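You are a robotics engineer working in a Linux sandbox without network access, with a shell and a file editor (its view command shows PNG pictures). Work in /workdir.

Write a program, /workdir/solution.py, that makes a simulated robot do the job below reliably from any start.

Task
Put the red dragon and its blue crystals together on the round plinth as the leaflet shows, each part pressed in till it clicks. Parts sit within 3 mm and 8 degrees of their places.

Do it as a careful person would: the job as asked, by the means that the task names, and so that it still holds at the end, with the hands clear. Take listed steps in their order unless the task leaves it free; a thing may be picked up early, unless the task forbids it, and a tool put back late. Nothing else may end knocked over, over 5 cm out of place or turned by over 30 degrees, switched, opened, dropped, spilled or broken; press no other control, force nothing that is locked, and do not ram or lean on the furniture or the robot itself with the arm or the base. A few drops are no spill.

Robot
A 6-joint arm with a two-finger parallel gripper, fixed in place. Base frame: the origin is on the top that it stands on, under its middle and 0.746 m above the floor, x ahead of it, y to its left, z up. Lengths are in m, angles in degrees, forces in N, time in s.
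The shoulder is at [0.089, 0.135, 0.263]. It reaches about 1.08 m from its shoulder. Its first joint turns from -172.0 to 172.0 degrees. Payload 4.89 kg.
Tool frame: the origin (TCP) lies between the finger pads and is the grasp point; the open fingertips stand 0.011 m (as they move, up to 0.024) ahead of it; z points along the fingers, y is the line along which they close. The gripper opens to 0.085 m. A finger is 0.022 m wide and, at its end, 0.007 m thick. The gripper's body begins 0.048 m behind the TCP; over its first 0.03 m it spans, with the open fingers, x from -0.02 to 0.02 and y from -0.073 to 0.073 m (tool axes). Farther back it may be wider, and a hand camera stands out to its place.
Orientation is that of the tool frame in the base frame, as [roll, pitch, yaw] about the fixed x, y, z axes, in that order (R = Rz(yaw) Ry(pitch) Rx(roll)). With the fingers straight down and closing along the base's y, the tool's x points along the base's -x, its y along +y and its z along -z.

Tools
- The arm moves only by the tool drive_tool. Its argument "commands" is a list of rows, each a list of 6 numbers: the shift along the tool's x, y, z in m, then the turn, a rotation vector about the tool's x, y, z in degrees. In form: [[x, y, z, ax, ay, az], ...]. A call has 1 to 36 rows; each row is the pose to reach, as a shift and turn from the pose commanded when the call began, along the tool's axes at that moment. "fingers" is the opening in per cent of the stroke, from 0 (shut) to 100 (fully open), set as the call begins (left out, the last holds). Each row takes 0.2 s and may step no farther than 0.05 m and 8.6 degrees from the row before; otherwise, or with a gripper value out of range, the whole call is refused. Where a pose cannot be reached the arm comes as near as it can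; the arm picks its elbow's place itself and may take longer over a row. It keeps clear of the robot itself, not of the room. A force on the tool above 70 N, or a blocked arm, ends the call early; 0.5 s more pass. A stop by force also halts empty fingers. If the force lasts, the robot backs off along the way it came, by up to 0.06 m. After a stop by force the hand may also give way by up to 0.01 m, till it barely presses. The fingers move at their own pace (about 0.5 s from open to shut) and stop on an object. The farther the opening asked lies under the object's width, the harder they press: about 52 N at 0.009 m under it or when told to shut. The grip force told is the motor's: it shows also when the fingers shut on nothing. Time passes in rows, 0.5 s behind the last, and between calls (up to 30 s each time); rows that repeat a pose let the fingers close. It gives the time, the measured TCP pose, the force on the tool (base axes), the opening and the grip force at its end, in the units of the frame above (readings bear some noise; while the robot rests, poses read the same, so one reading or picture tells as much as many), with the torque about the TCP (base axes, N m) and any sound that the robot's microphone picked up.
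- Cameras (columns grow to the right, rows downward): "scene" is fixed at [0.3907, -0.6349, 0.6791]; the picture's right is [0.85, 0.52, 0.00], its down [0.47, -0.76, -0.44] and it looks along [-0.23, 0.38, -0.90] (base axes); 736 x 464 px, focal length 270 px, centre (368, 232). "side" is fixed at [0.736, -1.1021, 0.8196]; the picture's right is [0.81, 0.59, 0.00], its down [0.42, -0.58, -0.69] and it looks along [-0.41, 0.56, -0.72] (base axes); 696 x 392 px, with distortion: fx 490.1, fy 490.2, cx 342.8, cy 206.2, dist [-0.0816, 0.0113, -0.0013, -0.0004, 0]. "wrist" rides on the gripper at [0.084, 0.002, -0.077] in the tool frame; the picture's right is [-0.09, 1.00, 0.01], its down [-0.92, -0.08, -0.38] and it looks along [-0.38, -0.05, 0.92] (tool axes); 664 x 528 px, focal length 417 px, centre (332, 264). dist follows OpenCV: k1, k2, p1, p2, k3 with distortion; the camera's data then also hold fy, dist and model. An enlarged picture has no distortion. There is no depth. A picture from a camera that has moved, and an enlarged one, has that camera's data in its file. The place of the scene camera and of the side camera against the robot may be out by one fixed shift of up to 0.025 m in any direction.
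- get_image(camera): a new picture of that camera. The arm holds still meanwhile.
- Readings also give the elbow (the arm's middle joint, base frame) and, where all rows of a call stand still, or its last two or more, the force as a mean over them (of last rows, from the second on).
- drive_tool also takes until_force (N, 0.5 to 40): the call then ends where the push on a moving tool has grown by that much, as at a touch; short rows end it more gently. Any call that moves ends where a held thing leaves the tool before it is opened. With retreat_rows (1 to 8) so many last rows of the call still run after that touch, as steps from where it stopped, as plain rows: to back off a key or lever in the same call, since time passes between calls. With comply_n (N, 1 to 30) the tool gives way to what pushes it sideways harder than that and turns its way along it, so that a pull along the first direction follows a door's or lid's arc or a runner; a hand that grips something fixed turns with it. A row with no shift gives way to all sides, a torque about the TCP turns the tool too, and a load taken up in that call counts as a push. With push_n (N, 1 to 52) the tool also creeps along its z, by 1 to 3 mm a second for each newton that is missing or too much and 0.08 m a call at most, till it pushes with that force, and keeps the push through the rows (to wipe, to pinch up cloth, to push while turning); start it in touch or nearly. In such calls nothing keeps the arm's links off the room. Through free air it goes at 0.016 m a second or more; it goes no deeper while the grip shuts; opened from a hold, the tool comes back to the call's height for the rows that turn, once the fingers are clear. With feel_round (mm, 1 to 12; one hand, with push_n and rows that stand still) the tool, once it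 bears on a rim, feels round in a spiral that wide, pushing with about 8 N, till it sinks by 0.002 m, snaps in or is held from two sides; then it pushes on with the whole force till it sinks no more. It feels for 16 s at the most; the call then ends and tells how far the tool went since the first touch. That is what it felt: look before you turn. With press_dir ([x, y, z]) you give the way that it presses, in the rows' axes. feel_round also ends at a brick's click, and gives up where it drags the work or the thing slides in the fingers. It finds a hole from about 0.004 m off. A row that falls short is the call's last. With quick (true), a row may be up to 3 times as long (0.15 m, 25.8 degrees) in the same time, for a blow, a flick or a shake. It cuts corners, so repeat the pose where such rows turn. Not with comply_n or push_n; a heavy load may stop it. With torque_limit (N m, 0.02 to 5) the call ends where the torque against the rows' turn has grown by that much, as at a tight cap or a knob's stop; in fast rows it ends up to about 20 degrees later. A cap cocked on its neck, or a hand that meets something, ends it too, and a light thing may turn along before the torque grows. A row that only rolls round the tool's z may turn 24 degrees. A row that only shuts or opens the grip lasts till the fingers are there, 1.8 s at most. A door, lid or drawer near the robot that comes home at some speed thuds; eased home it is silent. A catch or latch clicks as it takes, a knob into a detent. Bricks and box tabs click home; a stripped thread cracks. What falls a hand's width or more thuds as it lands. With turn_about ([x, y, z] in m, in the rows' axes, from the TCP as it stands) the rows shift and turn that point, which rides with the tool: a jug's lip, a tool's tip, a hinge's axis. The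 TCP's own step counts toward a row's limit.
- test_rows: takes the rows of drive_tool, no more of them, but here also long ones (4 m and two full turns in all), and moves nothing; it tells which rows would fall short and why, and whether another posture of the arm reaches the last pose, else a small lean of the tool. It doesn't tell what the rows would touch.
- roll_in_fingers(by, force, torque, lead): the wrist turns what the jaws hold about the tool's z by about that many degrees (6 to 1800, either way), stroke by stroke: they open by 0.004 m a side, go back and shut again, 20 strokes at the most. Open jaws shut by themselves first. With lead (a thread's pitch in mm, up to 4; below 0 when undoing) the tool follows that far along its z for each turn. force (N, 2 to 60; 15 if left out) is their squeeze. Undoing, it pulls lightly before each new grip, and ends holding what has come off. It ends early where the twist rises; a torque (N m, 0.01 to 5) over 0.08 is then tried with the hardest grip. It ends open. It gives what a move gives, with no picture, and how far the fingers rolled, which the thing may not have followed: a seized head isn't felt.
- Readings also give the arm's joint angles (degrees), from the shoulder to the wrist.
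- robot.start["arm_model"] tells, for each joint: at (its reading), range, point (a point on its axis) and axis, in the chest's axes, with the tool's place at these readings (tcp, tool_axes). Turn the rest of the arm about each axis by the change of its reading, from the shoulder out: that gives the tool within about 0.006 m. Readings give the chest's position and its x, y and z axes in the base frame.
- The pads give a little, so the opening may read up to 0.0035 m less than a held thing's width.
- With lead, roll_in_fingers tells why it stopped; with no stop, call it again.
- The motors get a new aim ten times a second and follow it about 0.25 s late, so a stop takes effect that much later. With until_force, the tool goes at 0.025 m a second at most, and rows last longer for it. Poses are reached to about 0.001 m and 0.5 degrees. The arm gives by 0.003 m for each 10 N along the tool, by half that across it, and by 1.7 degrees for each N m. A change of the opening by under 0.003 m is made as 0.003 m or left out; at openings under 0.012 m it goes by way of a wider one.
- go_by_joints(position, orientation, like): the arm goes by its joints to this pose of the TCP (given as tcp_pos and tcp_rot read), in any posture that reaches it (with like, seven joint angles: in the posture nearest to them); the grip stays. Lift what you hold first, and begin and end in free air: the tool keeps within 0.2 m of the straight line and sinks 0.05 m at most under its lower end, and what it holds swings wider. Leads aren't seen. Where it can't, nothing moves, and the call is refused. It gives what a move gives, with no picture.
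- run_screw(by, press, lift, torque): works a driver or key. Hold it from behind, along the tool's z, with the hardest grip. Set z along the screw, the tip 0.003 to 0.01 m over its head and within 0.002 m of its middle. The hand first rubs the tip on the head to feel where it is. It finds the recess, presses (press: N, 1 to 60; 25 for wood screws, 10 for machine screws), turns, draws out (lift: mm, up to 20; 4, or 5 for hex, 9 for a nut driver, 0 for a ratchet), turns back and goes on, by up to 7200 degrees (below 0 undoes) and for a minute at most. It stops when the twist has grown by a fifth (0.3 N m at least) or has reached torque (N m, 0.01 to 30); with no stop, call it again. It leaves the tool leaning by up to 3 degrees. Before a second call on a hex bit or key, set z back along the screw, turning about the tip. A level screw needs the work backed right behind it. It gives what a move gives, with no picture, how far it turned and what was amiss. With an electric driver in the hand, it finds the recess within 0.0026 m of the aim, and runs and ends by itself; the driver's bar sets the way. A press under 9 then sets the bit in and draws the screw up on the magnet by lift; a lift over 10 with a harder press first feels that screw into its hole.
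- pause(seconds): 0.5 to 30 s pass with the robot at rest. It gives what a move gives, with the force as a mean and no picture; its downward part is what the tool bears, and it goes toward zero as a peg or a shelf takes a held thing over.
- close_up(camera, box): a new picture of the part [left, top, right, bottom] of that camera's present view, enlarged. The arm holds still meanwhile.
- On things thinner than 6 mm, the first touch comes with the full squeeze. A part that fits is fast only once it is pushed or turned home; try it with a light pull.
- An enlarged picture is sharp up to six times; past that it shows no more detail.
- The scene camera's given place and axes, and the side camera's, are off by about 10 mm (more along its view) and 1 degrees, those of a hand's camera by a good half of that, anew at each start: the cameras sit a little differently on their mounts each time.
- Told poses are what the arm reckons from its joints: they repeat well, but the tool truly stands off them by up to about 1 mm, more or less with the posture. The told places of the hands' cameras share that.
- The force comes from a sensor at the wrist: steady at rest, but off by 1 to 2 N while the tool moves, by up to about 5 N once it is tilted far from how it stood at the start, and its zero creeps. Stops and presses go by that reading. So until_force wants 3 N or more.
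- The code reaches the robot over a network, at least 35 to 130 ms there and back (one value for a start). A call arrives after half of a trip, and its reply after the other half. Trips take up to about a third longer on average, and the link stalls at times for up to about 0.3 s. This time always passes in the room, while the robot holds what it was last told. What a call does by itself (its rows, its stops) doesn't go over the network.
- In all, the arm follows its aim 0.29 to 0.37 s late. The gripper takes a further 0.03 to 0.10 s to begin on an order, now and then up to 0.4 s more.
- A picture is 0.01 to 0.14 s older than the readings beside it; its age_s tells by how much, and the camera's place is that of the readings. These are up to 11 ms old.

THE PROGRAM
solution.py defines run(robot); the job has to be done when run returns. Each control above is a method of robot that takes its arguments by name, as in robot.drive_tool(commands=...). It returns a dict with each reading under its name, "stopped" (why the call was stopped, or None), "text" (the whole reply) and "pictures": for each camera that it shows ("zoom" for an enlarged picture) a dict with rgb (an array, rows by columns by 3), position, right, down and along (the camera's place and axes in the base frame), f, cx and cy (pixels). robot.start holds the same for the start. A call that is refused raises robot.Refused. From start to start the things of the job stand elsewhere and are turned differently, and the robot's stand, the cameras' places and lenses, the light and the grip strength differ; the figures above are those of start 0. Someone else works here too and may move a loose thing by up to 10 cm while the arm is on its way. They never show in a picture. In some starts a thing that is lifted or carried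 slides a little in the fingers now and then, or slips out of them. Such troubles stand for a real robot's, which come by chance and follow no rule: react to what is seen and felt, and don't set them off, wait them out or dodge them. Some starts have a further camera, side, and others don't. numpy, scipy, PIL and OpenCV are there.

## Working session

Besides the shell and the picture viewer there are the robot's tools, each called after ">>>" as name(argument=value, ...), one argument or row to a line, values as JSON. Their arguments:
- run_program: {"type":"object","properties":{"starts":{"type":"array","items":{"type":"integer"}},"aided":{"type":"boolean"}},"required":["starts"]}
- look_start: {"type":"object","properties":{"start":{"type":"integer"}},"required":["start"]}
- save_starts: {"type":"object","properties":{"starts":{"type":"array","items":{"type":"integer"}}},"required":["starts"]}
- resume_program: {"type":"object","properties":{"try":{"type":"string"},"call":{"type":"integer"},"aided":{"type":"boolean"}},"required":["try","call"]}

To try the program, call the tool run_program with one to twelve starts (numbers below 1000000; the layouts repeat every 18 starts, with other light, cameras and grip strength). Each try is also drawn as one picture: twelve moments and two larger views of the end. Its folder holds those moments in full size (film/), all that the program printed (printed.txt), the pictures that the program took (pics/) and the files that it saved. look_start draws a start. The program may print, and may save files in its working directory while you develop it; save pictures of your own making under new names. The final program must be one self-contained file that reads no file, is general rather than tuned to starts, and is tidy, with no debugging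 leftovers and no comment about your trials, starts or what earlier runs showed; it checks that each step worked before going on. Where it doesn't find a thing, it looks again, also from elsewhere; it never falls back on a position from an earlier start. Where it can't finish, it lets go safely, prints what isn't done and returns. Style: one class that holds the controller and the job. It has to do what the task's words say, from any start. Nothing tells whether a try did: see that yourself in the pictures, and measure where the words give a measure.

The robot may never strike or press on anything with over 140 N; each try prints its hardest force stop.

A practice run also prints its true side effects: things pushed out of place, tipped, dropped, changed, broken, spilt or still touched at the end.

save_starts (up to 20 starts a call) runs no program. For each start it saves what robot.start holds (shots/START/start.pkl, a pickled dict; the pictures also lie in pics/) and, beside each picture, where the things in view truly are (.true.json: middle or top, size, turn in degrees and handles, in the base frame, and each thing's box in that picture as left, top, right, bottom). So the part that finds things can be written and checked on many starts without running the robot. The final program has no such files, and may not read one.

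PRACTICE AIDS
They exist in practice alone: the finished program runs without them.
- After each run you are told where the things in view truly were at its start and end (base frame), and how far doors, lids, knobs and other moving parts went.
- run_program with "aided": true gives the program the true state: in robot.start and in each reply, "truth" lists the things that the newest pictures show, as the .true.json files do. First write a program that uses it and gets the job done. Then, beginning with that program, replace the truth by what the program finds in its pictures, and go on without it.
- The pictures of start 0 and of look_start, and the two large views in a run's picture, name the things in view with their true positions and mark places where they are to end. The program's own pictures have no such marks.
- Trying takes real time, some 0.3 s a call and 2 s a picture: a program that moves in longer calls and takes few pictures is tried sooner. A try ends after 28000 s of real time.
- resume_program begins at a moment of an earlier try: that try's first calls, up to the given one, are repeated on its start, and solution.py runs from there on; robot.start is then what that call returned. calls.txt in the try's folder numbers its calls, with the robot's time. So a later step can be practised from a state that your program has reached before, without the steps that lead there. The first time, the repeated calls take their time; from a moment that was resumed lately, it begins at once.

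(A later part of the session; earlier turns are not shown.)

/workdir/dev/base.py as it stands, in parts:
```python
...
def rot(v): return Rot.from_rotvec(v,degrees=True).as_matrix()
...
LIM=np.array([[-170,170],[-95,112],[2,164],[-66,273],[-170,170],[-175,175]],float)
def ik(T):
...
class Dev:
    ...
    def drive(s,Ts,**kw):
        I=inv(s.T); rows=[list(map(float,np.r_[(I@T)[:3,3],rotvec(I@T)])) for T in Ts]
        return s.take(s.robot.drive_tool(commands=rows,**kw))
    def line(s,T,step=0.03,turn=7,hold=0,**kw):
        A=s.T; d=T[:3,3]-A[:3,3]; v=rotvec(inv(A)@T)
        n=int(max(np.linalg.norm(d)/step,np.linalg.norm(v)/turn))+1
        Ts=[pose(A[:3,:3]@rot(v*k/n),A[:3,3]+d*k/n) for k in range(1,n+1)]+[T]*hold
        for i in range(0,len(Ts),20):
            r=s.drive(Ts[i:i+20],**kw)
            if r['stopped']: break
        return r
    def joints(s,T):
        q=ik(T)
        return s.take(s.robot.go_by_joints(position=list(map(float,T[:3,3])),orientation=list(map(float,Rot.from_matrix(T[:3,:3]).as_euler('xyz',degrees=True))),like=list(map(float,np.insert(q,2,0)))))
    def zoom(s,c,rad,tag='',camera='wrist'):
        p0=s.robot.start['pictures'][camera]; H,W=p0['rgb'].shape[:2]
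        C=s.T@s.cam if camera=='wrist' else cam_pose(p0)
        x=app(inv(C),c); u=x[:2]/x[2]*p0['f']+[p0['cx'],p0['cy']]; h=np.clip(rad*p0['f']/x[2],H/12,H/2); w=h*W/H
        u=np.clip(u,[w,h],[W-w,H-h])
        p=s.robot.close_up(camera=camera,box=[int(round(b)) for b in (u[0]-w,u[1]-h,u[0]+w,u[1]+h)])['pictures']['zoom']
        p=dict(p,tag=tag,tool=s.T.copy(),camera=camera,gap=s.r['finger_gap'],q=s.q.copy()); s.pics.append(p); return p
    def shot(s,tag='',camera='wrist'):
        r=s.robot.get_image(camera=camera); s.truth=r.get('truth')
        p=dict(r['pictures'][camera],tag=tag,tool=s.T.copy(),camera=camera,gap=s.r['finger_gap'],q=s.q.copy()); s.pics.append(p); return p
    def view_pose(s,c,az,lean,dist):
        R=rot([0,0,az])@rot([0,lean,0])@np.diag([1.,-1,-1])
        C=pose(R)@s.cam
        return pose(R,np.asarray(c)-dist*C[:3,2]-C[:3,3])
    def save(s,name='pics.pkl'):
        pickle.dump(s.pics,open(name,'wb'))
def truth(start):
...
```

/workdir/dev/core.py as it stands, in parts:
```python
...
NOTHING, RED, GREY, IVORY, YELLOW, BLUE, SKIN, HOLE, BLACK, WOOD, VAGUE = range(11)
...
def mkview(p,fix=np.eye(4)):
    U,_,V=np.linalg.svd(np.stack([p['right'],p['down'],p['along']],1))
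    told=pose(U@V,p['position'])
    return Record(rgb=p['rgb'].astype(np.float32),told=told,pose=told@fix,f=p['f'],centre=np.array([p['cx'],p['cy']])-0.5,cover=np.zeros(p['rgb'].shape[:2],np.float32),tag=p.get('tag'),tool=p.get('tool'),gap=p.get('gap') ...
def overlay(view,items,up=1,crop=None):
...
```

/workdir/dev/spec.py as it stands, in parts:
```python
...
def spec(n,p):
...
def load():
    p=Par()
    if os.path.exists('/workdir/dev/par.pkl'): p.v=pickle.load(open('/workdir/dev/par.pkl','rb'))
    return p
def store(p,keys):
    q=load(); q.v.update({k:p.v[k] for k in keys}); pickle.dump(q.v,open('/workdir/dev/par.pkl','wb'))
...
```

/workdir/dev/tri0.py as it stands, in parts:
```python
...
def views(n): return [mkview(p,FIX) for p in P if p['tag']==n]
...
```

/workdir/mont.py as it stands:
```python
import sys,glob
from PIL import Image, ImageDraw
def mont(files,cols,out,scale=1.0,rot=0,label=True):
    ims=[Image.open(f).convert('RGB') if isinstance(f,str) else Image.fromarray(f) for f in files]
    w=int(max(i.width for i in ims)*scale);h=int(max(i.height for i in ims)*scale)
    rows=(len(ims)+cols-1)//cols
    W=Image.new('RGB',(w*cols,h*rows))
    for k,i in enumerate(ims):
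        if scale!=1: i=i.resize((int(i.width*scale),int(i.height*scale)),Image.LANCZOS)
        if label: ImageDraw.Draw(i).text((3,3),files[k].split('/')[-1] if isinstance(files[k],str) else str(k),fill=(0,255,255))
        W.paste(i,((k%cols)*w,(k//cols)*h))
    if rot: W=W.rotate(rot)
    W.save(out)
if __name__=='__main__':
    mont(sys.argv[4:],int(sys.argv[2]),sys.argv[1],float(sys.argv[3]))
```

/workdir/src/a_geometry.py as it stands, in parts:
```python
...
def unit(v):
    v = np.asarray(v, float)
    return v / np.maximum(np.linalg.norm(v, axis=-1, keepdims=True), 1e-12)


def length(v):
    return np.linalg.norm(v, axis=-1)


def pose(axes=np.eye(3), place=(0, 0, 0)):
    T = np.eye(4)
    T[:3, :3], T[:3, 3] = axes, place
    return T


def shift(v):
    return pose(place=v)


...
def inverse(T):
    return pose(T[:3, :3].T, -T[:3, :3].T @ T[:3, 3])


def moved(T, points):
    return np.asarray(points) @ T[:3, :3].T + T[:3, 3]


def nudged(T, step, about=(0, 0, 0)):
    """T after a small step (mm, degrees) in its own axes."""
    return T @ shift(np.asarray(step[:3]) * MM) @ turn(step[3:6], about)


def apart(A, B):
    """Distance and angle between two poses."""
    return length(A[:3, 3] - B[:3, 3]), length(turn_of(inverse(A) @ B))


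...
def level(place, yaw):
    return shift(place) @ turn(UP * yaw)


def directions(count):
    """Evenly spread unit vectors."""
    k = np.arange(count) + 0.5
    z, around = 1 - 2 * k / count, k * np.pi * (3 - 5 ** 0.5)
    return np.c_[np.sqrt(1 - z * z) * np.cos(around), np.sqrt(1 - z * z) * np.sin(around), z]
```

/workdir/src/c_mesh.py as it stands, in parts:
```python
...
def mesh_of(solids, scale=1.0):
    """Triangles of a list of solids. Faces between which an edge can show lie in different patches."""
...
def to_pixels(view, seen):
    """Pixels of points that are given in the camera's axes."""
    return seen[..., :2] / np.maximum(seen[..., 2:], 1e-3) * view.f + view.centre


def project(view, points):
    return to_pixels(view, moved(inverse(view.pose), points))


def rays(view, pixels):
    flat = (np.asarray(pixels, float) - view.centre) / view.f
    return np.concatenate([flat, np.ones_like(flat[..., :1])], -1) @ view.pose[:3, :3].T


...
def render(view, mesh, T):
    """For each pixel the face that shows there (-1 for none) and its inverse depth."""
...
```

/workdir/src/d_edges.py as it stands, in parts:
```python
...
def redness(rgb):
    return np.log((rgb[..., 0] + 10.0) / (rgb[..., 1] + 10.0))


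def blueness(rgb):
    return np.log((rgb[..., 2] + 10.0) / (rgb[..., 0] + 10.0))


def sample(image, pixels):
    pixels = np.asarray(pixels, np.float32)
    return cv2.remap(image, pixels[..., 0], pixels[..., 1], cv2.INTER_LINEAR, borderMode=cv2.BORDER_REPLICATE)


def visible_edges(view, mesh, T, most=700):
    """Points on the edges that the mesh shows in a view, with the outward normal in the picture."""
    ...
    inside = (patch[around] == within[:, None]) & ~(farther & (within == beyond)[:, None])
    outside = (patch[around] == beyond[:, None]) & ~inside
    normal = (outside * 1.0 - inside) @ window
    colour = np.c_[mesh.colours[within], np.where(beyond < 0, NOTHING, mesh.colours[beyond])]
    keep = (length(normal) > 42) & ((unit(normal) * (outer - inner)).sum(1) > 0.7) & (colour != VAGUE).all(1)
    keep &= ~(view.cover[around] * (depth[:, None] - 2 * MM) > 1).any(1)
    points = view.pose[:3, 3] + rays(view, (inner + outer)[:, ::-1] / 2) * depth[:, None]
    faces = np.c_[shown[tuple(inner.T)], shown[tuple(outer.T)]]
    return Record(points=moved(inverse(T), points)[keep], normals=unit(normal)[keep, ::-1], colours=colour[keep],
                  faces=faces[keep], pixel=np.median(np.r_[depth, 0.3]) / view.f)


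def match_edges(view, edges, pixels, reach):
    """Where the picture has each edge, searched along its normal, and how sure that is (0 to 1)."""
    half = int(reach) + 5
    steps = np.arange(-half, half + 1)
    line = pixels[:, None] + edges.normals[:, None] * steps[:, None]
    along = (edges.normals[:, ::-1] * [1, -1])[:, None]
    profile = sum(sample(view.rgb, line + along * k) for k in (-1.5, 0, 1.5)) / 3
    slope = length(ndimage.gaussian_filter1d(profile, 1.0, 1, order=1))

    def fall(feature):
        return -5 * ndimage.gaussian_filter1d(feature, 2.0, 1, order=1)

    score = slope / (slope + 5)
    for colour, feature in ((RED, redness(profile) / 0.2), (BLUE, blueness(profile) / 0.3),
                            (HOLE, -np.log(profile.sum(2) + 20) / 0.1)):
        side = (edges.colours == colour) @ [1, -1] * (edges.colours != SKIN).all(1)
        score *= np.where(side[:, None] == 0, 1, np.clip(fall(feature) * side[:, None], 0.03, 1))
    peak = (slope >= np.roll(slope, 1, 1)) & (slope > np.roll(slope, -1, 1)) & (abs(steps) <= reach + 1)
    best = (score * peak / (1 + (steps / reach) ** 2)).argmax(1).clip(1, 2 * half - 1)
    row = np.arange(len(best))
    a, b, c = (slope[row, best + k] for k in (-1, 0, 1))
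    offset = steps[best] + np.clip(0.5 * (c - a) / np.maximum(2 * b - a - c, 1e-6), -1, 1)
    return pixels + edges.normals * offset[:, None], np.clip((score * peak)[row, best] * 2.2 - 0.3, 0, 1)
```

View /workdir/v/a.png

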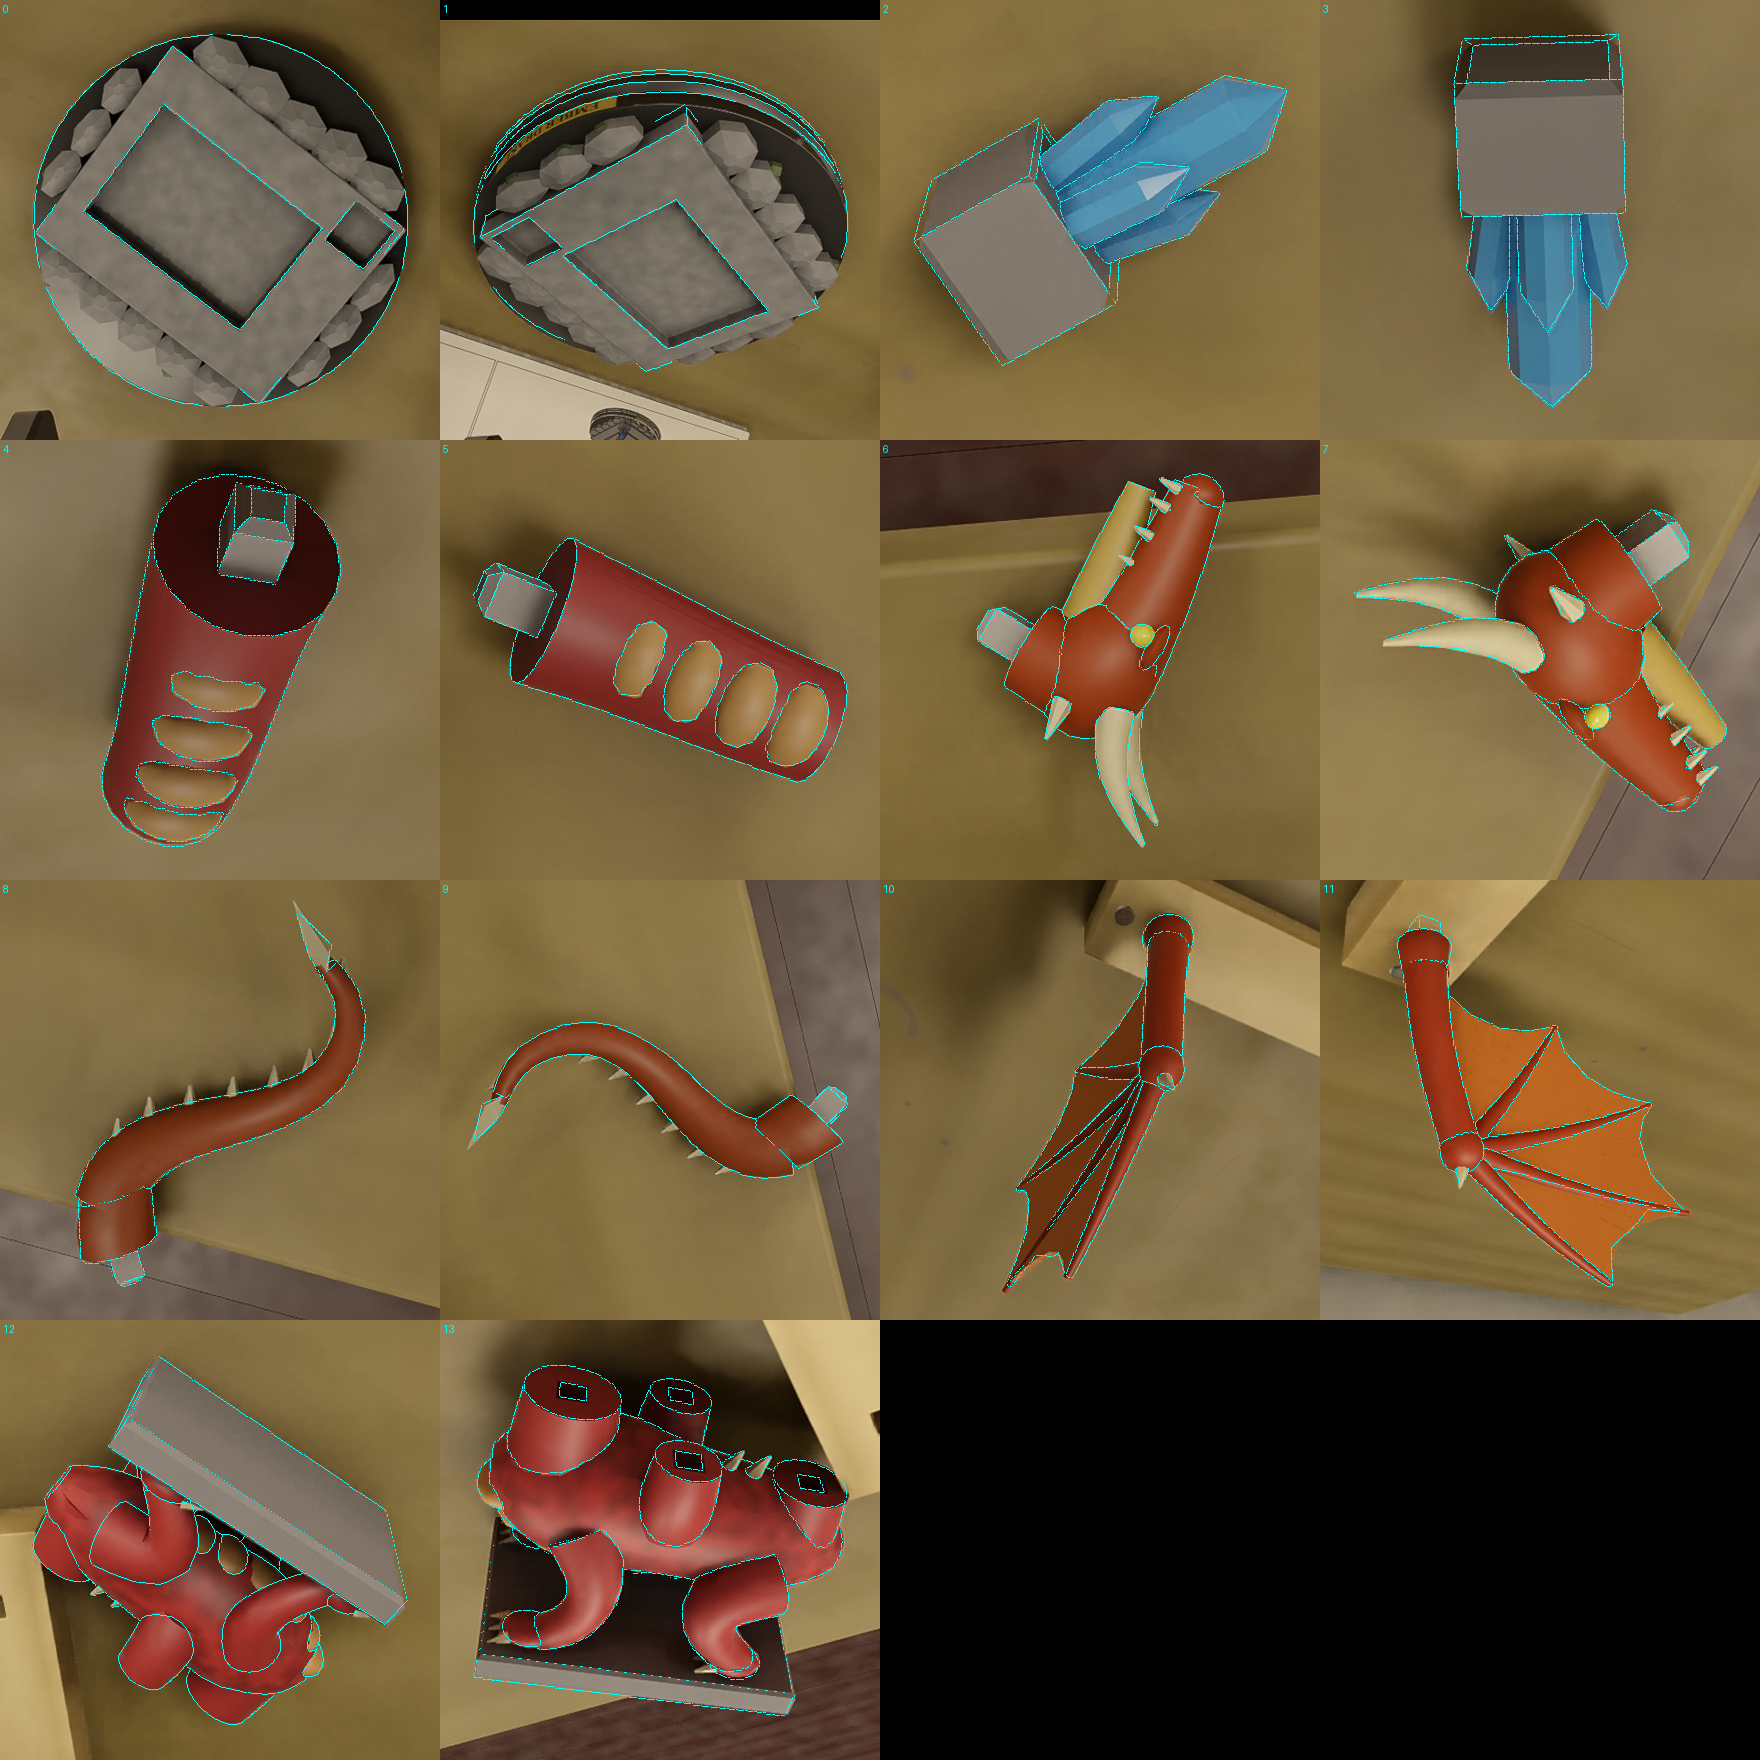

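```bash
cd /workdir && python3 - <<'EOF'
s=open('src/d_edges.py').read()
s=s.replace("""        side = (edges.colours == colour) @ [1, -1] * (edges.colours != SKIN).all(1)
""","""        side = (edges.colours == colour) @ [1, -1]
        if colour == RED:
            side = side * ~np.isin(edges.colours, (SKIN, HOLE)).any(1)
""")
s+='''

def fit_edges(views, mesh, placed, doubt, reaches):
    """Refine the unknowns x of placed(x, k), the mesh's transform into the axes of view k.

    doubt holds each unknown's standard deviation about zero, reaches the search widths in mm.
    Returns x, its covariance and, for each view, the share of edges that are where they should be."""
    x, prior = np.zeros(len(doubt)), np.diag(1.0 / np.square(doubt))
    for stage, reach in enumerate(reaches):
        if stage % 2 == 0:
            edges = [visible_edges(view, mesh, view.pose @ placed(x, k)) for k, view in enumerate(views)]
        terms = []
        for k, (view, edge) in enumerate(zip(views, edges)):
            if len(edge.points) < 20:
                continue
            pixels = np.array([to_pixels(view, moved(placed(x + d, k), edge.points))
                               for d in np.eye(len(x) + 1, len(x), -1) * 1e-3])
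            width = max(2.5, reach * MM / edge.pixel)
            found, sure = match_edges(view, edge, pixels[0], width)
            terms.append((((pixels[1:] - pixels[0]) * edge.normals).sum(2).T / 1e-3,
                          ((found - pixels[0]) * edge.normals).sum(1), sure, np.full(len(sure), width),
                          np.full(len(sure), max(1.0, 0.3 * MM / edge.pixel))))
        if not terms:
            return x, np.diag(np.square(doubt)), 0.0
        slopes, misses, sure, width, close = map(np.concatenate, zip(*terms))
        step = np.zeros(len(x))
        for softness in (0.6, 0.4, 0.25, 0.25):
            weight = 0.1 * sure / (1 + ((misses - slopes @ step) / (softness * width)) ** 2) / close ** 2
            normal = slopes.T @ (slopes * weight[:, None]) + prior
            step = np.linalg.solve(normal, slopes.T @ (weight * misses) - prior @ x)
        x = x + step
    return x, np.linalg.inv(normal), np.mean((sure > 0.15) & (abs(misses - slopes @ step) < close))


def refine(views, shape, T, reaches=(3, 2, 1.2, 0.8, 0.5), doubt=(10, 10, 10, 20, 20, 20)):
    """The pose near T at which a shape's edges fit the views best."""
    cameras = [inverse(view.pose) for view in views]
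    x, covariance, share = fit_edges(
        views, shape.mesh,
        lambda x, k: shift(np.r_[x[6 + 2 * k:][:2], 0] * MM) @ cameras[k] @ nudged(T, x, shape.middle),
        np.r_[doubt, np.repeat([view.doubt for view in views], 2)], reaches)
    return Record(pose=nudged(T, x, shape.middle), share=share, doubt=np.sqrt(covariance.diagonal()[:6]))
'''
s=s.replace("points=moved(inverse(T), points)[keep]","points=moved(np.linalg.inv(T), points)[keep]")
open('src/d_edges.py','w').write(s)
s=open('dev/core.py').read()
s=s.replace("return Record(rgb=p['rgb']","return Record(doubt=0.3,rgb=p['rgb']")
open('dev/core.py','w').write(s)
EOF
cat > src/e_search.py <<'EOF'
# ---------------------------------------------------------------- finding a part by its colours

SIGHTS = directions(240)


def soft(x):
    return np.clip(0.5 + 0.5 * x, 0, 1)


def colour_maps(view):
    """How red, how blue and how pale each pixel is, against the picture's usual colour."""
    rgb = cv2.GaussianBlur(view.rgb, (0, 0), 0.7)
    yellow = np.log((rgb[..., 1] + 10) / (rgb[..., 2] + 10))
    red = redness(rgb) - 0.25 * yellow
    tint = np.hypot(redness(rgb), yellow)
    usual = np.clip(np.percentile(red[::4, ::4], 40), 0.15, 0.4)
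    pale = soft((0.7 * np.clip(np.median(tint[::4, ::4]), 0.3, 0.6) - tint) / 0.08) * soft((rgb[..., 1] - 60) / 20)
    blue = soft((blueness(rgb) - 0.35) / 0.12)
    return soft((red - usual - 0.3) / 0.1), blue, pale * (1 - blue)


def evidence(view):
    """For each colour of the models, how much each pixel speaks for or against it."""
    red, blue, pale = colour_maps(view)
    votes = np.zeros((VAGUE + 1,) + red.shape, np.float32)
    votes[RED], votes[BLUE], votes[SKIN] = 2 * red - 1, 2 * blue - 1, 0.7 * red - 0.2
    votes[GREY] = votes[IVORY] = pale - 0.3 - 0.7 * (red + blue)
    votes[YELLOW] = 0.2 - 0.8 * red - 0.5 * pale
    return votes


def shape_of(solids, scale):
    """A part's mesh, with points that stand for what shows of it from each of SIGHTS."""
    mesh = mesh_of(solids, scale)
    middle = (mesh.points.min(0) + mesh.points.max(0)) / 2
    radius = length(mesh.points - middle).max()
    points, colours, areas = [], [], []
    for sight in SIGHTS:
        right = unit(np.cross(sight, UP))
        view = Record(pose=pose(np.c_[right, np.cross(sight, right), sight], middle - 0.3 * sight),
                      f=31 * 0.3 / radius, centre=np.array([32, 32]), rgb=np.empty((65, 65)))
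        shown, near = render(view, mesh, np.eye(4))
        at = np.argwhere(shown >= 0)
        areas.append(len(at) * (radius / 31) ** 2)
        at = at[np.sort(np.arange(160) * 0.618034 % 1 * len(at)).astype(int)]
        points.append(view.pose[:3, 3] + rays(view, at[:, ::-1]) / near[tuple(at.T)][:, None])
        colours.append(mesh.colours[mesh.patches[shown[tuple(at.T)]]])
    points, colours = np.array(points), np.array(colours)
    heart = points[np.isin(colours, (RED, BLUE, SKIN))].mean(0)
    return Record(mesh=mesh, middle=middle, radius=radius, heart=heart, points=(points - heart).astype(np.float32),
                  colours=colours, areas=np.array(areas))


def vote_map(view, centre, radius):
    """A view's evidence around a place, at about 0.7 mm a pixel, sharp and blurred."""
    seen = moved(inverse(view.pose), centre)
    votes = evidence(view)
    votes *= np.where(view.cover > 0, np.where(votes > 0, 0, view.cover * seen[2] < 1), 1)
    gain = min(1.0, max(seen[2], 0.05) / view.f / (0.7 * MM))
    sharp = np.pad([cv2.resize(v, None, fx=gain, fy=gain, interpolation=cv2.INTER_AREA) for v in votes],
                   ((0, 0), (1, 1), (1, 1)))
    blur = 0.08 * radius * view.f * gain / max(seen[2], 0.05)
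    blurred = np.pad([cv2.GaussianBlur(v[1:-1, 1:-1], (0, 0), blur) for v in sharp], ((0, 0), (1, 1), (1, 1)))
    return Record(pose=view.pose, f=view.f * gain, centre=(view.centre + 0.5) * gain + 0.5, votes=(blurred, sharp))


def vote(maps, shape, axes, hearts, sharp=True):
    """For many poses, the area that agrees with the pictures less the area that doesn't, in mm^2."""
    total = 0
    for view in maps:
        turned = (view.pose[:3, :3].T @ axes).astype(np.float32)
        seen = moved(inverse(view.pose), hearts).astype(np.float32)
        sight = (np.einsum("nij,ni->nj", turned, seen) @ SIGHTS.T).argmax(1)
        pixels = to_pixels(view, shape.points[sight] @ turned.transpose(0, 2, 1) + seen[:, None])
        votes = view.votes[sharp]
        u, v = (np.clip(pixels[..., k] + 0.5, 0, votes.shape[2 - k] - 1).astype(int) for k in (0, 1))
        total = total + votes[shape.colours[sight], v, u].mean(1) * shape.areas[sight]
    return total / len(maps) / MM ** 2


def guesses(maps, shape, centre, scatter, turns=None, freedom=(1, 1, 1), count=6):
    """The best distinct poses of a shape around a place, found by random climbs from many turns."""
    rng = np.random.default_rng(1)
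    turns = Rotation.random(1200, rng) if turns is None else turns
    hearts = centre + rng.normal(size=(len(turns), 3)) * scatter
    for keep, rounds, stride, sharp in ((1200, 7, 1.0, False), (300, 25, 0.6, False), (80, 50, 0.25, True)):
        score = vote(maps, shape, turns.as_matrix(), hearts, sharp)
        best = np.argsort(-score)[:keep]
        turns, hearts, score = turns[best], hearts[best], score[best]
        for _ in range(rounds):
            step = rng.normal(size=(2, len(score), 3)) * rng.random((2, len(score), 1)) * stride
            tried = Rotation.from_rotvec(step[0] * freedom * 0.3) * turns, hearts + step[1] * 0.15 * shape.radius
            new = vote(maps, shape, tried[0].as_matrix(), tried[1], sharp)
            better = (new > score)[:, None]
            turns = Rotation.from_quat(np.where(better, tried[0].as_quat(), turns.as_quat()))
            hearts, score = np.where(better, tried[1], hearts), np.maximum(new, score)
    found = []
    for k in np.argsort(-score):
        T = pose(turns[k].as_matrix(), hearts[k]) @ shift(-shape.heart)
        if len(found) < count and all(apart(T, other.pose)[1] > 20 for other in found):
            found.append(Record(pose=T, score=score[k]))
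    return found


def search(views, shape, centre, scatter, **limits):
    """The pose of a shape near a place, with no guess of how it is turned."""
    maps = [vote_map(view, centre, shape.radius) for view in views]
    best = None
    for guess in guesses(maps, shape, centre, scatter, **limits):
        fit = refine(views, shape, guess.pose, (3, 2, 2, 1.2, 0.8, 0.5))
        if best is None or fit.share > best.share:
            best = fit
        if best.share > 0.8:
            break
    return best
EOF
cd dev && cat > data.py <<'EOF'
from spec import *
STARTS=[1, 2, 3, 5, 6, 7, 8, 9, 11, 12, 15, 16]
def pics(s): return pickle.load(open(f'/workdir/runs/{"006" if s else "005"}_start{s}/pics.pkl','rb'))
def tru(s):
    import base; return base.truth(s) if s==0 else pickle.load(open(f'/workdir/runs/006_start{s}/truth.pkl','rb'))
def db(): return pickle.load(open('/workdir/dev/db.pkl','rb')) if os.path.exists('/workdir/dev/db.pkl') else {}
def savedb(new):
    D=db(); D.update(new); pickle.dump(D,open('/workdir/dev/db.pkl','wb'))
def getviews(s,tags,D=None):
    D=D or db(); fix,sc,wb=D.get((s,'cal'),(np.zeros(6),1,np.ones(3)))
    V=[mkview(p,nudged(np.eye(4),fix)) for p in pics(s) if p['tag'] in tags]
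    for v in V: v.rgb*=wb.astype(np.float32)
    return V
EOF
cat > fitcal.py <<'EOF'
from data import *
p=load()
for k in list(p.v):
    if k.startswith('pl.'): del p.v[k]
p.v['pl.h']=18.5
Is=[]
for s in STARTS:
    t=tru(s)['plinth']; I=Record(views=[mkview(q) for q in pics(s) if q['tag'] in('plinth','over')],T=level(t['centre'][:2]+[t['foot_top_z'][0]],t['yaw']),scale=t['size'][0]/0.178,fix=np.zeros(6)); Is.append(I)
fit('plinth',p,Is,[12,8,6,4,3],free=lambda k:False,cal=True,scale_sd=0.002,off_sd=0.2)
keys=fit('plinth',p,Is,[3,2,2,1,1,1],cal=True,scale_sd=0.002,off_sd=0.2,damp=0.1)
store(p,keys); print({k:round(p.v[k],2) for k in keys}); D={}
for s,I in zip(STARTS,Is):
    t=tru(s)['plinth']; c=np.array([np.median(sample(v.rgb,project(v,moved(I.T,np.random.uniform([-.02,-.03,.027],[.02,.04,.027],(1,200,3))))),(0,1)) for v in I.views if v.tag=='plinth']); wb=np.median(c.mean(1,keepdims=True)/c,0)
    print(s,I.fix.round(2),round(I.scale*178,2),t['size'][0],(I.T[:3,3]*1000-np.array(t['centre'][:2]+[t['foot_top_z'][0]])*1000).round(1),I.stat.round(2),np.std([v.off for v in I.views]).round(2),wb.round(2))
    D[s,'cal']=(I.fix,I.scale,wb); D[s,'plinth']=I.T
savedb(D)
mont([overlay(v,[(mesh_of(spec('plinth',p),I.scale),I.T)],crop=700) for I in Is[:1] for v in I.views[3:5]],2,'../v/a.png')
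EOF
time python3 fitcal.py
```

```text
plinth median mm, inliers [1.1203 0.429 ]
plinth median mm, inliers [0.3721 0.7974]
{'pl.z': np.float64(26.08), 'pl.a': np.float64(51.99), 'pl.b': np.float64(63.58), 'pl.r': np.float64(86.83), 'pl.h': np.float64(17.07), 'pl.c': np.float64(0.8), 'pl.h1': np.float64(0.61), 'pl.h2': np.float64(9.9), 'pl.by': np.float64(8.38), 'pl.bx': np.float64(29.91), 'pl.bh': np.float64(44.53), 'pl.cx': np.float64(37.64), 'pl.cy': np.float64(-51.28), 'pl.ch': np.float64(11.04)}
1 [-1.98  0.62 -1.08  0.49  0.14  0.38] 161.01 0.161 [ 1.  -0.3  1.5] [0.28 0.91] 0.07 [1.02 1.   0.98]
2 [  0.35  11.07 -15.93   0.82   0.83   0.06] 163.74 0.165 [ 0.8 -0.7  8.8] [0.86 0.38] 0.11 [0.95 1.04 1.01]
3 [ 3.16 -5.12 -6.92 -0.08 -0.28 -0.37] 163.06 0.163 [-0.2  0.  -1. ] [0.39 0.76] 0.12 [0.96 1.01 1.03]
5 [ -2.33   0.93 -11.96  -0.92  -0.1    0.06] 159.82 0.161 [-0.1 -0.4  6.8] [0.76 0.56] 0.28 [1.   0.97 1.03]
6 [-2.6   1.65  0.89 -0.2  -0.52  0.14] 184.11 0.184 [ 0.1 -0.2  3.1] [0.44 0.78] 0.07 [0.98 1.05 0.97]
7 [ 2.31  0.23  0.28 -0.06  0.35  0.3 ] 161.22 0.161 [-0.1  0.3  0.7] [0.25 0.91] 0.1 [0.96 1.01 1.03]
8 [ 6.48 -0.42  3.63 -0.28 -0.07 -0.6 ] 181.3 0.181 [-0.1 -0.2  1.5] [0.25 0.89] 0.06 [0.95 1.03 1.02]
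9 [-1.72 -0.3   3.01 -0.53  0.46 -0.12] 182.16 0.182 [-1.   0.1  2.2] [0.27 0.87] 0.11 [1.08 1.01 0.92]
11 [  6.62   0.9  -13.11   0.17  -0.2    0.22] 164.9 0.165 [0.4 1.  0.4] [0.24 0.89] 0.07 [1.03 0.95 1.03]
12 [ 2.59  0.89  1.6  -0.31 -0.59 -0.7 ] 177.15 0.177 [0.6 0.3 3. ] [0.22 0.86] 0.09 [0.99 1.   1.01]
15 [-4.    1.   -2.37 -0.35 -0.25  0.08] 176.92 0.177 [-0.4  0.   0.9] [0.23 0.87] 0.09 [0.94 1.02 1.04]
16 [-0.44  2.93 -4.27  0.23  0.38  0.63] 173.91 0.174 [-0.7 -0.9  1.5] [0.27 0.88] 0.03 [0.93 0.98 1.11]
real	0m24.148s
user	0m19.511s
sys	0m4.888s
```

View /workdir/v/a.png

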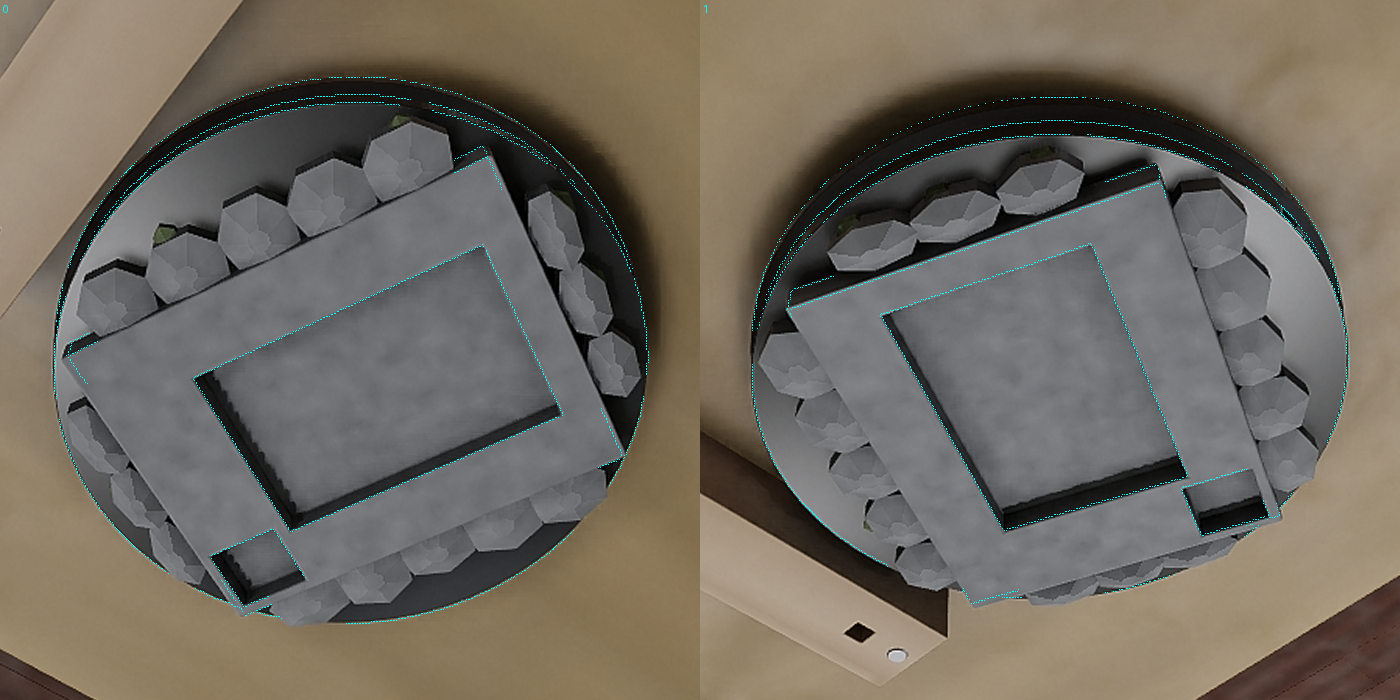

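```bash
cd /workdir && cat > src/f_calibrate.py <<'EOF'
# ---------------------------------------------------------------- the hand camera's true seat

def level_grid(centre, half, step):
    """A square of points on the level of centre; its columns run along x, its rows along y."""
    along = np.arange(-half, half, step)
    return np.stack(np.meshgrid(along, along, [0.0]), -1)[:, :, 0] + centre


def within(view, pixels, border=0):
    return ((pixels >= border) & (pixels < np.array(view.rgb.shape[1::-1]) - 1 - border)).all(-1)


def features(view, centre):
    """Corners and blobs of the picture as seen from straight above: their places, pixels and descriptors."""
    half, step = 0.13, 0.4 * MM
    pixels = project(view, level_grid(centre, half, step))
    grey = sample(view.rgb, pixels).mean(2).astype(np.uint8)
    usable = within(view, pixels, 8) & (sample(view.cover, pixels) == 0)
    found, descriptors = cv2.SIFT_create(1500, contrastThreshold=0.008, enable_precise_upscale=True).detectAndCompute(
        grey, usable.astype(np.uint8))
    places = np.array([[k.pt[0] * step - half, k.pt[1] * step - half, 0] for k in found]).reshape(-1, 3) + centre
    return Record(places=places, pixels=project(view, places), descriptors=descriptors)


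def camera_error(views, centre):
    """The step (mm, degrees) from the told camera pose to the true one, which makes matched rays meet.

    Also returns the points where they meet."""
    found = [features(view, centre) for view in views]
    pairs, lines = [], []
    for i, a in enumerate(found):
        for j, b in enumerate(found[:i]):
            if min(len(a.places), len(b.places)) < 2:
                continue
            for best, second in cv2.BFMatcher().knnMatch(a.descriptors, b.descriptors, k=2):
                m, n = best.queryIdx, best.trainIdx
                if best.distance < 0.75 * second.distance and length(a.places[m] - b.places[n]) < 0.045:
                    pairs.append((i, j))
                    lines.append([np.r_[(seen - views[k].centre) / views[k].f, 1]
                                  for k, seen in ((i, a.pixels[m]), (j, b.pixels[n]))])
    if len(pairs) < 40:
        return np.zeros(6), np.zeros((0, 3))
    pairs, lines = np.array(pairs), np.array(lines)

    def meet(x):
        cameras = np.array([nudged(view.told, x[:6] + np.r_[x[6 + 3 * k:][:3], 0, 0, 0])
                            for k, view in enumerate(views)])[pairs]
        ray = np.einsum("nkij,nkj->nki", cameras[..., :3, :3], lines)
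        base, across = cameras[:, 1, :3, 3] - cameras[:, 0, :3, 3], np.cross(ray[:, 0], ray[:, 1])
        depth = (np.cross(base, ray[:, 1]) * across).sum(1) / (across ** 2).sum(1)
        return (base * unit(across)).sum(1) / MM, cameras[:, 0, :3, 3] + ray[:, 0] * depth[:, None]

    doubt = np.r_[4, 4, 6, 0.6, 0.6, 0.6, np.full(3 * len(views), 0.15)]
    x = np.zeros(len(doubt))
    for softness in (8, 4, 2, 1, 0.5, 0.3, 0.3, 0.3):
        miss = meet(x)[0]
        slopes = np.array([meet(x + d)[0] - miss for d in np.eye(len(x)) * 1e-3]).T / 1e-3
        weight = 1 / (1 + (miss / softness) ** 2) ** 2 / 0.3 ** 2
        x -= np.linalg.solve(slopes.T @ (slopes * weight[:, None]) + np.diag(doubt ** -2),
                             slopes.T @ (weight * miss) + x / doubt ** 2)
    miss, points = meet(x)
    camera_error.x = x  #DEV
    return x[:6], points[abs(miss) < 0.4]
EOF
cat > solution.py <<'EOF'
import sys; sys.path.insert(0,'/workdir/dev')
from base import *
def run(robot):
    d=Dev(robot); t0=time.time()
    tr={}
    for t in robot.start['truth']:
        n=t['name'].replace('dragon ','').replace(' cluster',''); tr[n+'2' if n in tr else n]=t
    for c,p in robot.start['pictures'].items(): d.pics.append(dict(p,tag='start',camera=c,tool=d.T.copy(),gap=d.r['finger_gap'],q=d.q.copy()))
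    pc=np.array(tr['plinth']['centre'])
    u=unit(np.array(tr['wing']['centre'])-tr['wing2']['centre']); mid=(np.array(tr['wing']['centre'])+tr['wing2']['centre'])/2
    if u@mid<0: u=-u
    def go(c,q6,lean,dist,off=(0,0)):
        az=np.degrees(np.arctan2(c[1],c[0]-0.06))-14+180-q6
        for out in range(0,50,5):
            T=d.view_pose(c,az,lean,dist); T[:3,3]-=(T@d.cam)[:3,:2]@np.array(off)*dist
            e=unit([c[0],c[1],0]); M=pose(None,c)@pose(rot(np.cross(e,[0,0,1])*out))@pose(None,-np.array(c))
            T=M@T; q=ik(T)
            if q is not None and q[2]>20 and (q>LIM[:,0]).all() and (q<LIM[:,1]).all():
                if T[2,3]<0.17: return False
                try:
                    if abs(q[5]-d.q[5])>100:
                        d.line(d.T@pose(rot([0,0,(q[5]-d.q[5])/2])))
                    d.joints(T)
                except robot.Refused as e: d.line(T)
                d.drive([d.T]); return True
        return False
    for k in (-1,0,1,1.8):
        if go(pc+u*k*0.2,0,-15,0.5): d.shot('over')
    for q6,lean,dist,off in [(-140,0,.3,(0,0)),(-100,0,.3,(.42,0)),(-60,25,.3,(0,-.3)),(-20,-10,.3,(-.42,0)),(20,15,.33,(0,0)),(60,-20,.28,(.42,-.2)),(100,5,.3,(-.42,-.2)),(140,-10,.27,(0,0))]:
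        if go(pc,q6,lean,dist,off): d.zoom(pc,0.105,tag='plinth')
    sg=-1
    for n in ['crystal','neck','head','wing','wing2','tail','body']:
        if n not in tr: continue
        t=tr[n]; c=np.array(t['centre'])
        for q6,lean in [(-135,5),(-45,12),(45,12),(135,5)][::sg]:
            if go(c,q6,lean,0.32): d.zoom(c,np.linalg.norm(t['size'])*0.5+0.012,tag=n)
        sg=-sg
    d.save(); pickle.dump(tr,open('truth.pkl','wb'))
EOF
cd dev && cat > t1.py <<'EOF'
from data import *
D=db()
for s in STARTS:
    t=tru(s)['plinth']; V=[mkview(q) for q in pics(s) if q['tag'] in('plinth','over')]; t0=time.time()
    x,P=camera_error(V,np.array(t['centre'][:2]+[0.02]))
    print(s,x.round(2),D[s,'cal'][0].round(2),len(P),round((np.median(P[:,2])-t['foot_top_z'][0])*1000/t['size'][0]*.178,1),camera_error.x[6:].std().round(2),round(time.time()-t0,1))
EOF
python3 t1.py
```

```text
1 [-1.95  0.68 -1.26  0.48  0.14  0.37] [-1.98  0.62 -1.08  0.49  0.14  0.38] 821 27.2 0.07 1.0
2 [ 9.24  2.76  4.66 -0.07  0.18 -0.1 ] [  0.35  11.07 -15.93   0.82   0.83   0.06] 703 27.2 0.06 0.9
3 [ 2.71 -4.89 -9.26 -0.09 -0.21 -0.39] [ 3.16 -5.12 -6.92 -0.08 -0.28 -0.37] 770 25.8 0.08 0.9
5 [ 0.36  4.99 -3.43 -0.26 -0.58  0.18] [ -2.33   0.93 -11.96  -0.92  -0.1    0.06] 875 25.9 0.08 1.1
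6 [-3.4   0.83  2.71 -0.28 -0.44  0.19] [-2.6   1.65  0.89 -0.2  -0.52  0.14] 860 26.8 0.05 1.0
7 [ 2.09  0.59 -0.68 -0.04  0.37  0.32] [ 2.31  0.23  0.28 -0.06  0.35  0.3 ] 393 25.2 0.06 1.1
8 [ 6.67 -0.56  3.71 -0.3  -0.09 -0.58] [ 6.48 -0.42  3.63 -0.28 -0.07 -0.6 ] 576 26.3 0.06 0.6
9 [-1.62 -0.48  3.81 -0.54  0.44 -0.13] [-1.72 -0.3   3.01 -0.53  0.46 -0.12] 866 27.1 0.09 0.8
11 [  6.58   1.1  -12.77   0.18  -0.19   0.21] [  6.62   0.9  -13.11   0.17  -0.2    0.22] 667 26.0 0.04 0.7
12 [ 2.58  0.93  1.96 -0.31 -0.59 -0.7 ] [ 2.59  0.89  1.6  -0.31 -0.59 -0.7 ] 979 28.1 0.09 0.9
15 [-3.96  0.91 -1.91 -0.36 -0.25  0.08] [-4.    1.   -2.37 -0.35 -0.25  0.08] 514 24.9 0.08 0.8
16 [-0.5   2.95 -3.43  0.27  0.39  0.68] [-0.44  2.93 -4.27  0.23  0.38  0.63] 260 25.6 0.04 0.8
```

>>> run_program(
  starts=[4,10,13,14,17,18],
  aided=true,
)

```text
start 4: the program ran to its end; ended at 140 s after 129 calls; force stops 0; side effects: none; picture: runs/007_start4/film.png
truly, at the start (base frame, m): dragon plinth middle [0.051, -0.566, 0.01], turned -15.0 degrees; crystal cluster middle [0.001, -0.25, 0.007], turned 114.0 degrees; dragon body middle [0.28, -0.731, 0.021], turned -9.0 degrees; dragon tail middle [0.277, -0.516, 0.017], turned -99.0 degrees; dragon wing middle [0.045, -0.827, 0.062], turned 88.0 degrees; dragon wing middle [0.06, -0.349, 0.062], turned 88.0 degrees; dragon neck middle [0.185, -0.319, 0.006], turned 11.0 degrees; dragon head middle [0.228, -0.196, 0.006], turned 161.0 degrees; leaflet middle [-0.209, -0.563, 0.135], turned 90.0 degrees
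truly, at the end (base frame, m): dragon plinth middle [0.051, -0.566, 0.01], turned -15.0 degrees; crystal cluster middle [0.001, -0.25, 0.007], turned 114.0 degrees; dragon body middle [0.28, -0.731, 0.021], turned -9.0 degrees; dragon tail middle [0.277, -0.516, 0.017], turned -99.0 degrees; dragon wing middle [0.045, -0.827, 0.062], turned 88.0 degrees; dragon wing middle [0.06, -0.349, 0.062], turned 88.0 degrees; dragon neck middle [0.185, -0.319, 0.006], turned 11.0 degrees; dragon head middle [0.228, -0.196, 0.006], turned 161.0 degrees

start 10: the program ran to its end; ended at 139 s after 129 calls; force stops 0; side effects: none; picture: runs/007_start10/film.png
truly, at the start (base frame, m): dragon plinth middle [0.29, -0.556, 0.007], turned 13.0 degrees; crystal cluster middle [0.118, -0.464, 0.004], turned -43.0 degrees; dragon body middle [0.229, -0.843, 0.019], turned -16.0 degrees; dragon tail middle [0.059, -0.751, 0.015], turned -96.0 degrees; dragon wing middle [0.12, -0.819, 0.061], turned 87.0 degrees; dragon wing middle [0.146, -0.338, 0.061], turned 87.0 degrees; dragon neck middle [0.12, -0.654, 0.003], turned 164.0 degrees; dragon head middle [0.403, -0.755, 0.003], turned 16.0 degrees
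truly, at the end (base frame, m): dragon plinth middle [0.29, -0.556, 0.007], turned 13.0 degrees; crystal cluster middle [0.118, -0.464, 0.004], turned -43.0 degrees; dragon body middle [0.229, -0.843, 0.019], turned -16.0 degrees; dragon tail middle [0.059, -0.751, 0.015], turned -96.0 degrees; dragon wing middle [0.12, -0.819, 0.061], turned 87.0 degrees; dragon wing middle [0.146, -0.338, 0.061], turned 87.0 degrees; dragon neck middle [0.12, -0.654, 0.003], turned 164.0 degrees; dragon head middle [0.403, -0.755, 0.003], turned 16.0 degrees

start 13: the program ran to its end; ended at 147 s after 132 calls; force stops 0; side effects: none; picture: runs/007_start13/film.png
truly, at the start (base frame, m): dragon plinth middle [0.237, -0.605, 0.012], turned 166.0 degrees; crystal cluster middle [0.045, -0.373, 0.008], turned 121.0 degrees; dragon body middle [0.035, -0.814, 0.024], turned -161.0 degrees; dragon tail middle [0.162, -0.91, 0.019], turned 53.0 degrees; dragon wing middle [0.115, -0.844, 0.068], turned 91.0 degrees; dragon wing middle [0.107, -0.356, 0.068], turned 91.0 degrees; dragon neck middle [0.052, -0.633, 0.008], turned -123.0 degrees; dragon head middle [0.266, -0.446, 0.007], turned -151.0 degrees; leaflet middle [-0.137, -0.736, 0.133], turned 90.0 degrees
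truly, at the end (base frame, m): dragon plinth middle [0.237, -0.605, 0.012], turned 166.0 degrees; crystal cluster middle [0.045, -0.373, 0.008], turned 121.0 degrees; dragon body middle [0.035, -0.814, 0.024], turned -161.0 degrees; dragon tail middle [0.162, -0.91, 0.019], turned 53.0 degrees; dragon wing middle [0.115, -0.844, 0.068], turned 91.0 degrees; dragon wing middle [0.107, -0.356, 0.068], turned 91.0 degrees; dragon neck middle [0.052, -0.633, 0.008], turned -123.0 degrees; dragon head middle [0.266, -0.446, 0.007], turned -151.0 degrees; leaflet middle [-0.137, -0.736, 0.133], turned 90.0 degrees

start 14: the program ran to its end; ended at 153 s after 133 calls; force stops 0; side effects: pressed on workroom north with the arm or base; picture: runs/007_start14/film.png
truly, at the start (base frame, m): dragon plinth middle [0.207, -0.551, 0.01], turned 103.0 degrees; crystal cluster middle [0.216, -0.229, 0.006], turned 83.0 degrees; dragon body middle [0.243, -0.883, 0.021], turned -17.0 degrees; dragon tail middle [0.407, -0.798, 0.017], turned -143.0 degrees; dragon wing middle [0.153, -0.808, 0.062], turned 94.0 degrees; dragon wing middle [0.116, -0.329, 0.062], turned 94.0 degrees; dragon neck middle [0.076, -0.541, 0.006], turned -95.0 degrees; dragon head middle [0.356, -0.609, 0.006], turned 123.0 degrees
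truly, at the end (base frame, m): dragon plinth middle [0.207, -0.551, 0.01], turned 103.0 degrees; crystal cluster middle [0.216, -0.229, 0.006], turned 83.0 degrees; dragon body middle [0.243, -0.883, 0.021], turned -17.0 degrees; dragon tail middle [0.407, -0.798, 0.017], turned -143.0 degrees; dragon wing middle [0.153, -0.808, 0.062], turned 94.0 degrees; dragon wing middle [0.116, -0.329, 0.062], turned 94.0 degrees; dragon neck middle [0.076, -0.541, 0.006], turned -95.0 degrees; dragon head middle [0.356, -0.609, 0.006], turned 123.0 degrees

start 17: the program ran to its end; ended at 152 s after 134 calls; force stops 0; side effects: none; picture: runs/007_start17/film.png
truly, at the start (base frame, m): dragon plinth middle [0.234, -0.648, 0.009], turned -31.0 degrees; crystal cluster middle [-0.003, -0.433, 0.005], turned -150.0 degrees; dragon body middle [0.166, -0.859, 0.02], turned 140.0 degrees; dragon tail middle [0.326, -0.887, 0.016], turned 131.0 degrees; dragon wing middle [0.075, -0.823, 0.062], turned 86.0 degrees; dragon wing middle [0.11, -0.343, 0.062], turned 86.0 degrees; dragon neck middle [0.039, -0.561, 0.005], turned -130.0 degrees; dragon head middle [0.244, -0.501, 0.005], turned -104.0 degrees; leaflet middle [-0.169, -0.446, 0.123], turned 87.0 degrees
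truly, at the end (base frame, m): dragon plinth middle [0.234, -0.648, 0.009], turned -31.0 degrees; crystal cluster middle [-0.003, -0.433, 0.005], turned -150.0 degrees; dragon body middle [0.166, -0.859, 0.02], turned 140.0 degrees; dragon tail middle [0.326, -0.887, 0.016], turned 131.0 degrees; dragon wing middle [0.075, -0.823, 0.062], turned 86.0 degrees; dragon wing middle [0.11, -0.343, 0.062], turned 86.0 degrees; dragon neck middle [0.039, -0.561, 0.005], turned -130.0 degrees; dragon head middle [0.244, -0.501, 0.005], turned -104.0 degrees

start 18: the program ran to its end; ended at 151 s after 129 calls; force stops 0; side effects: none; picture: runs/007_start18/film.png
truly, at the start (base frame, m): dragon plinth middle [0.149, -0.537, 0.008], turned 158.0 degrees; crystal cluster middle [0.377, -0.507, 0.005], turned 117.0 degrees; dragon body middle [0.361, -0.82, 0.02], turned 142.0 degrees; dragon tail middle [0.431, -0.669, 0.016], turned 95.0 degrees; dragon wing middle [0.171, -0.807, 0.064], turned 90.0 degrees; dragon wing middle [0.171, -0.321, 0.064], turned 90.0 degrees; dragon neck middle [0.313, -0.276, 0.004], turned -128.0 degrees; dragon head middle [0.459, -0.502, 0.004], turned 18.0 degrees
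truly, at the end (base frame, m): dragon plinth middle [0.149, -0.537, 0.008], turned 158.0 degrees; crystal cluster middle [0.377, -0.507, 0.005], turned 117.0 degrees; dragon body middle [0.361, -0.82, 0.02], turned 142.0 degrees; dragon tail middle [0.431, -0.669, 0.016], turned 95.0 degrees; dragon wing middle [0.171, -0.807, 0.064], turned 90.0 degrees; dragon wing middle [0.171, -0.321, 0.064], turned 90.0 degrees; dragon neck middle [0.313, -0.276, 0.004], turned -128.0 degrees; dragon head middle [0.459, -0.502, 0.004], turned 18.0 degrees
```

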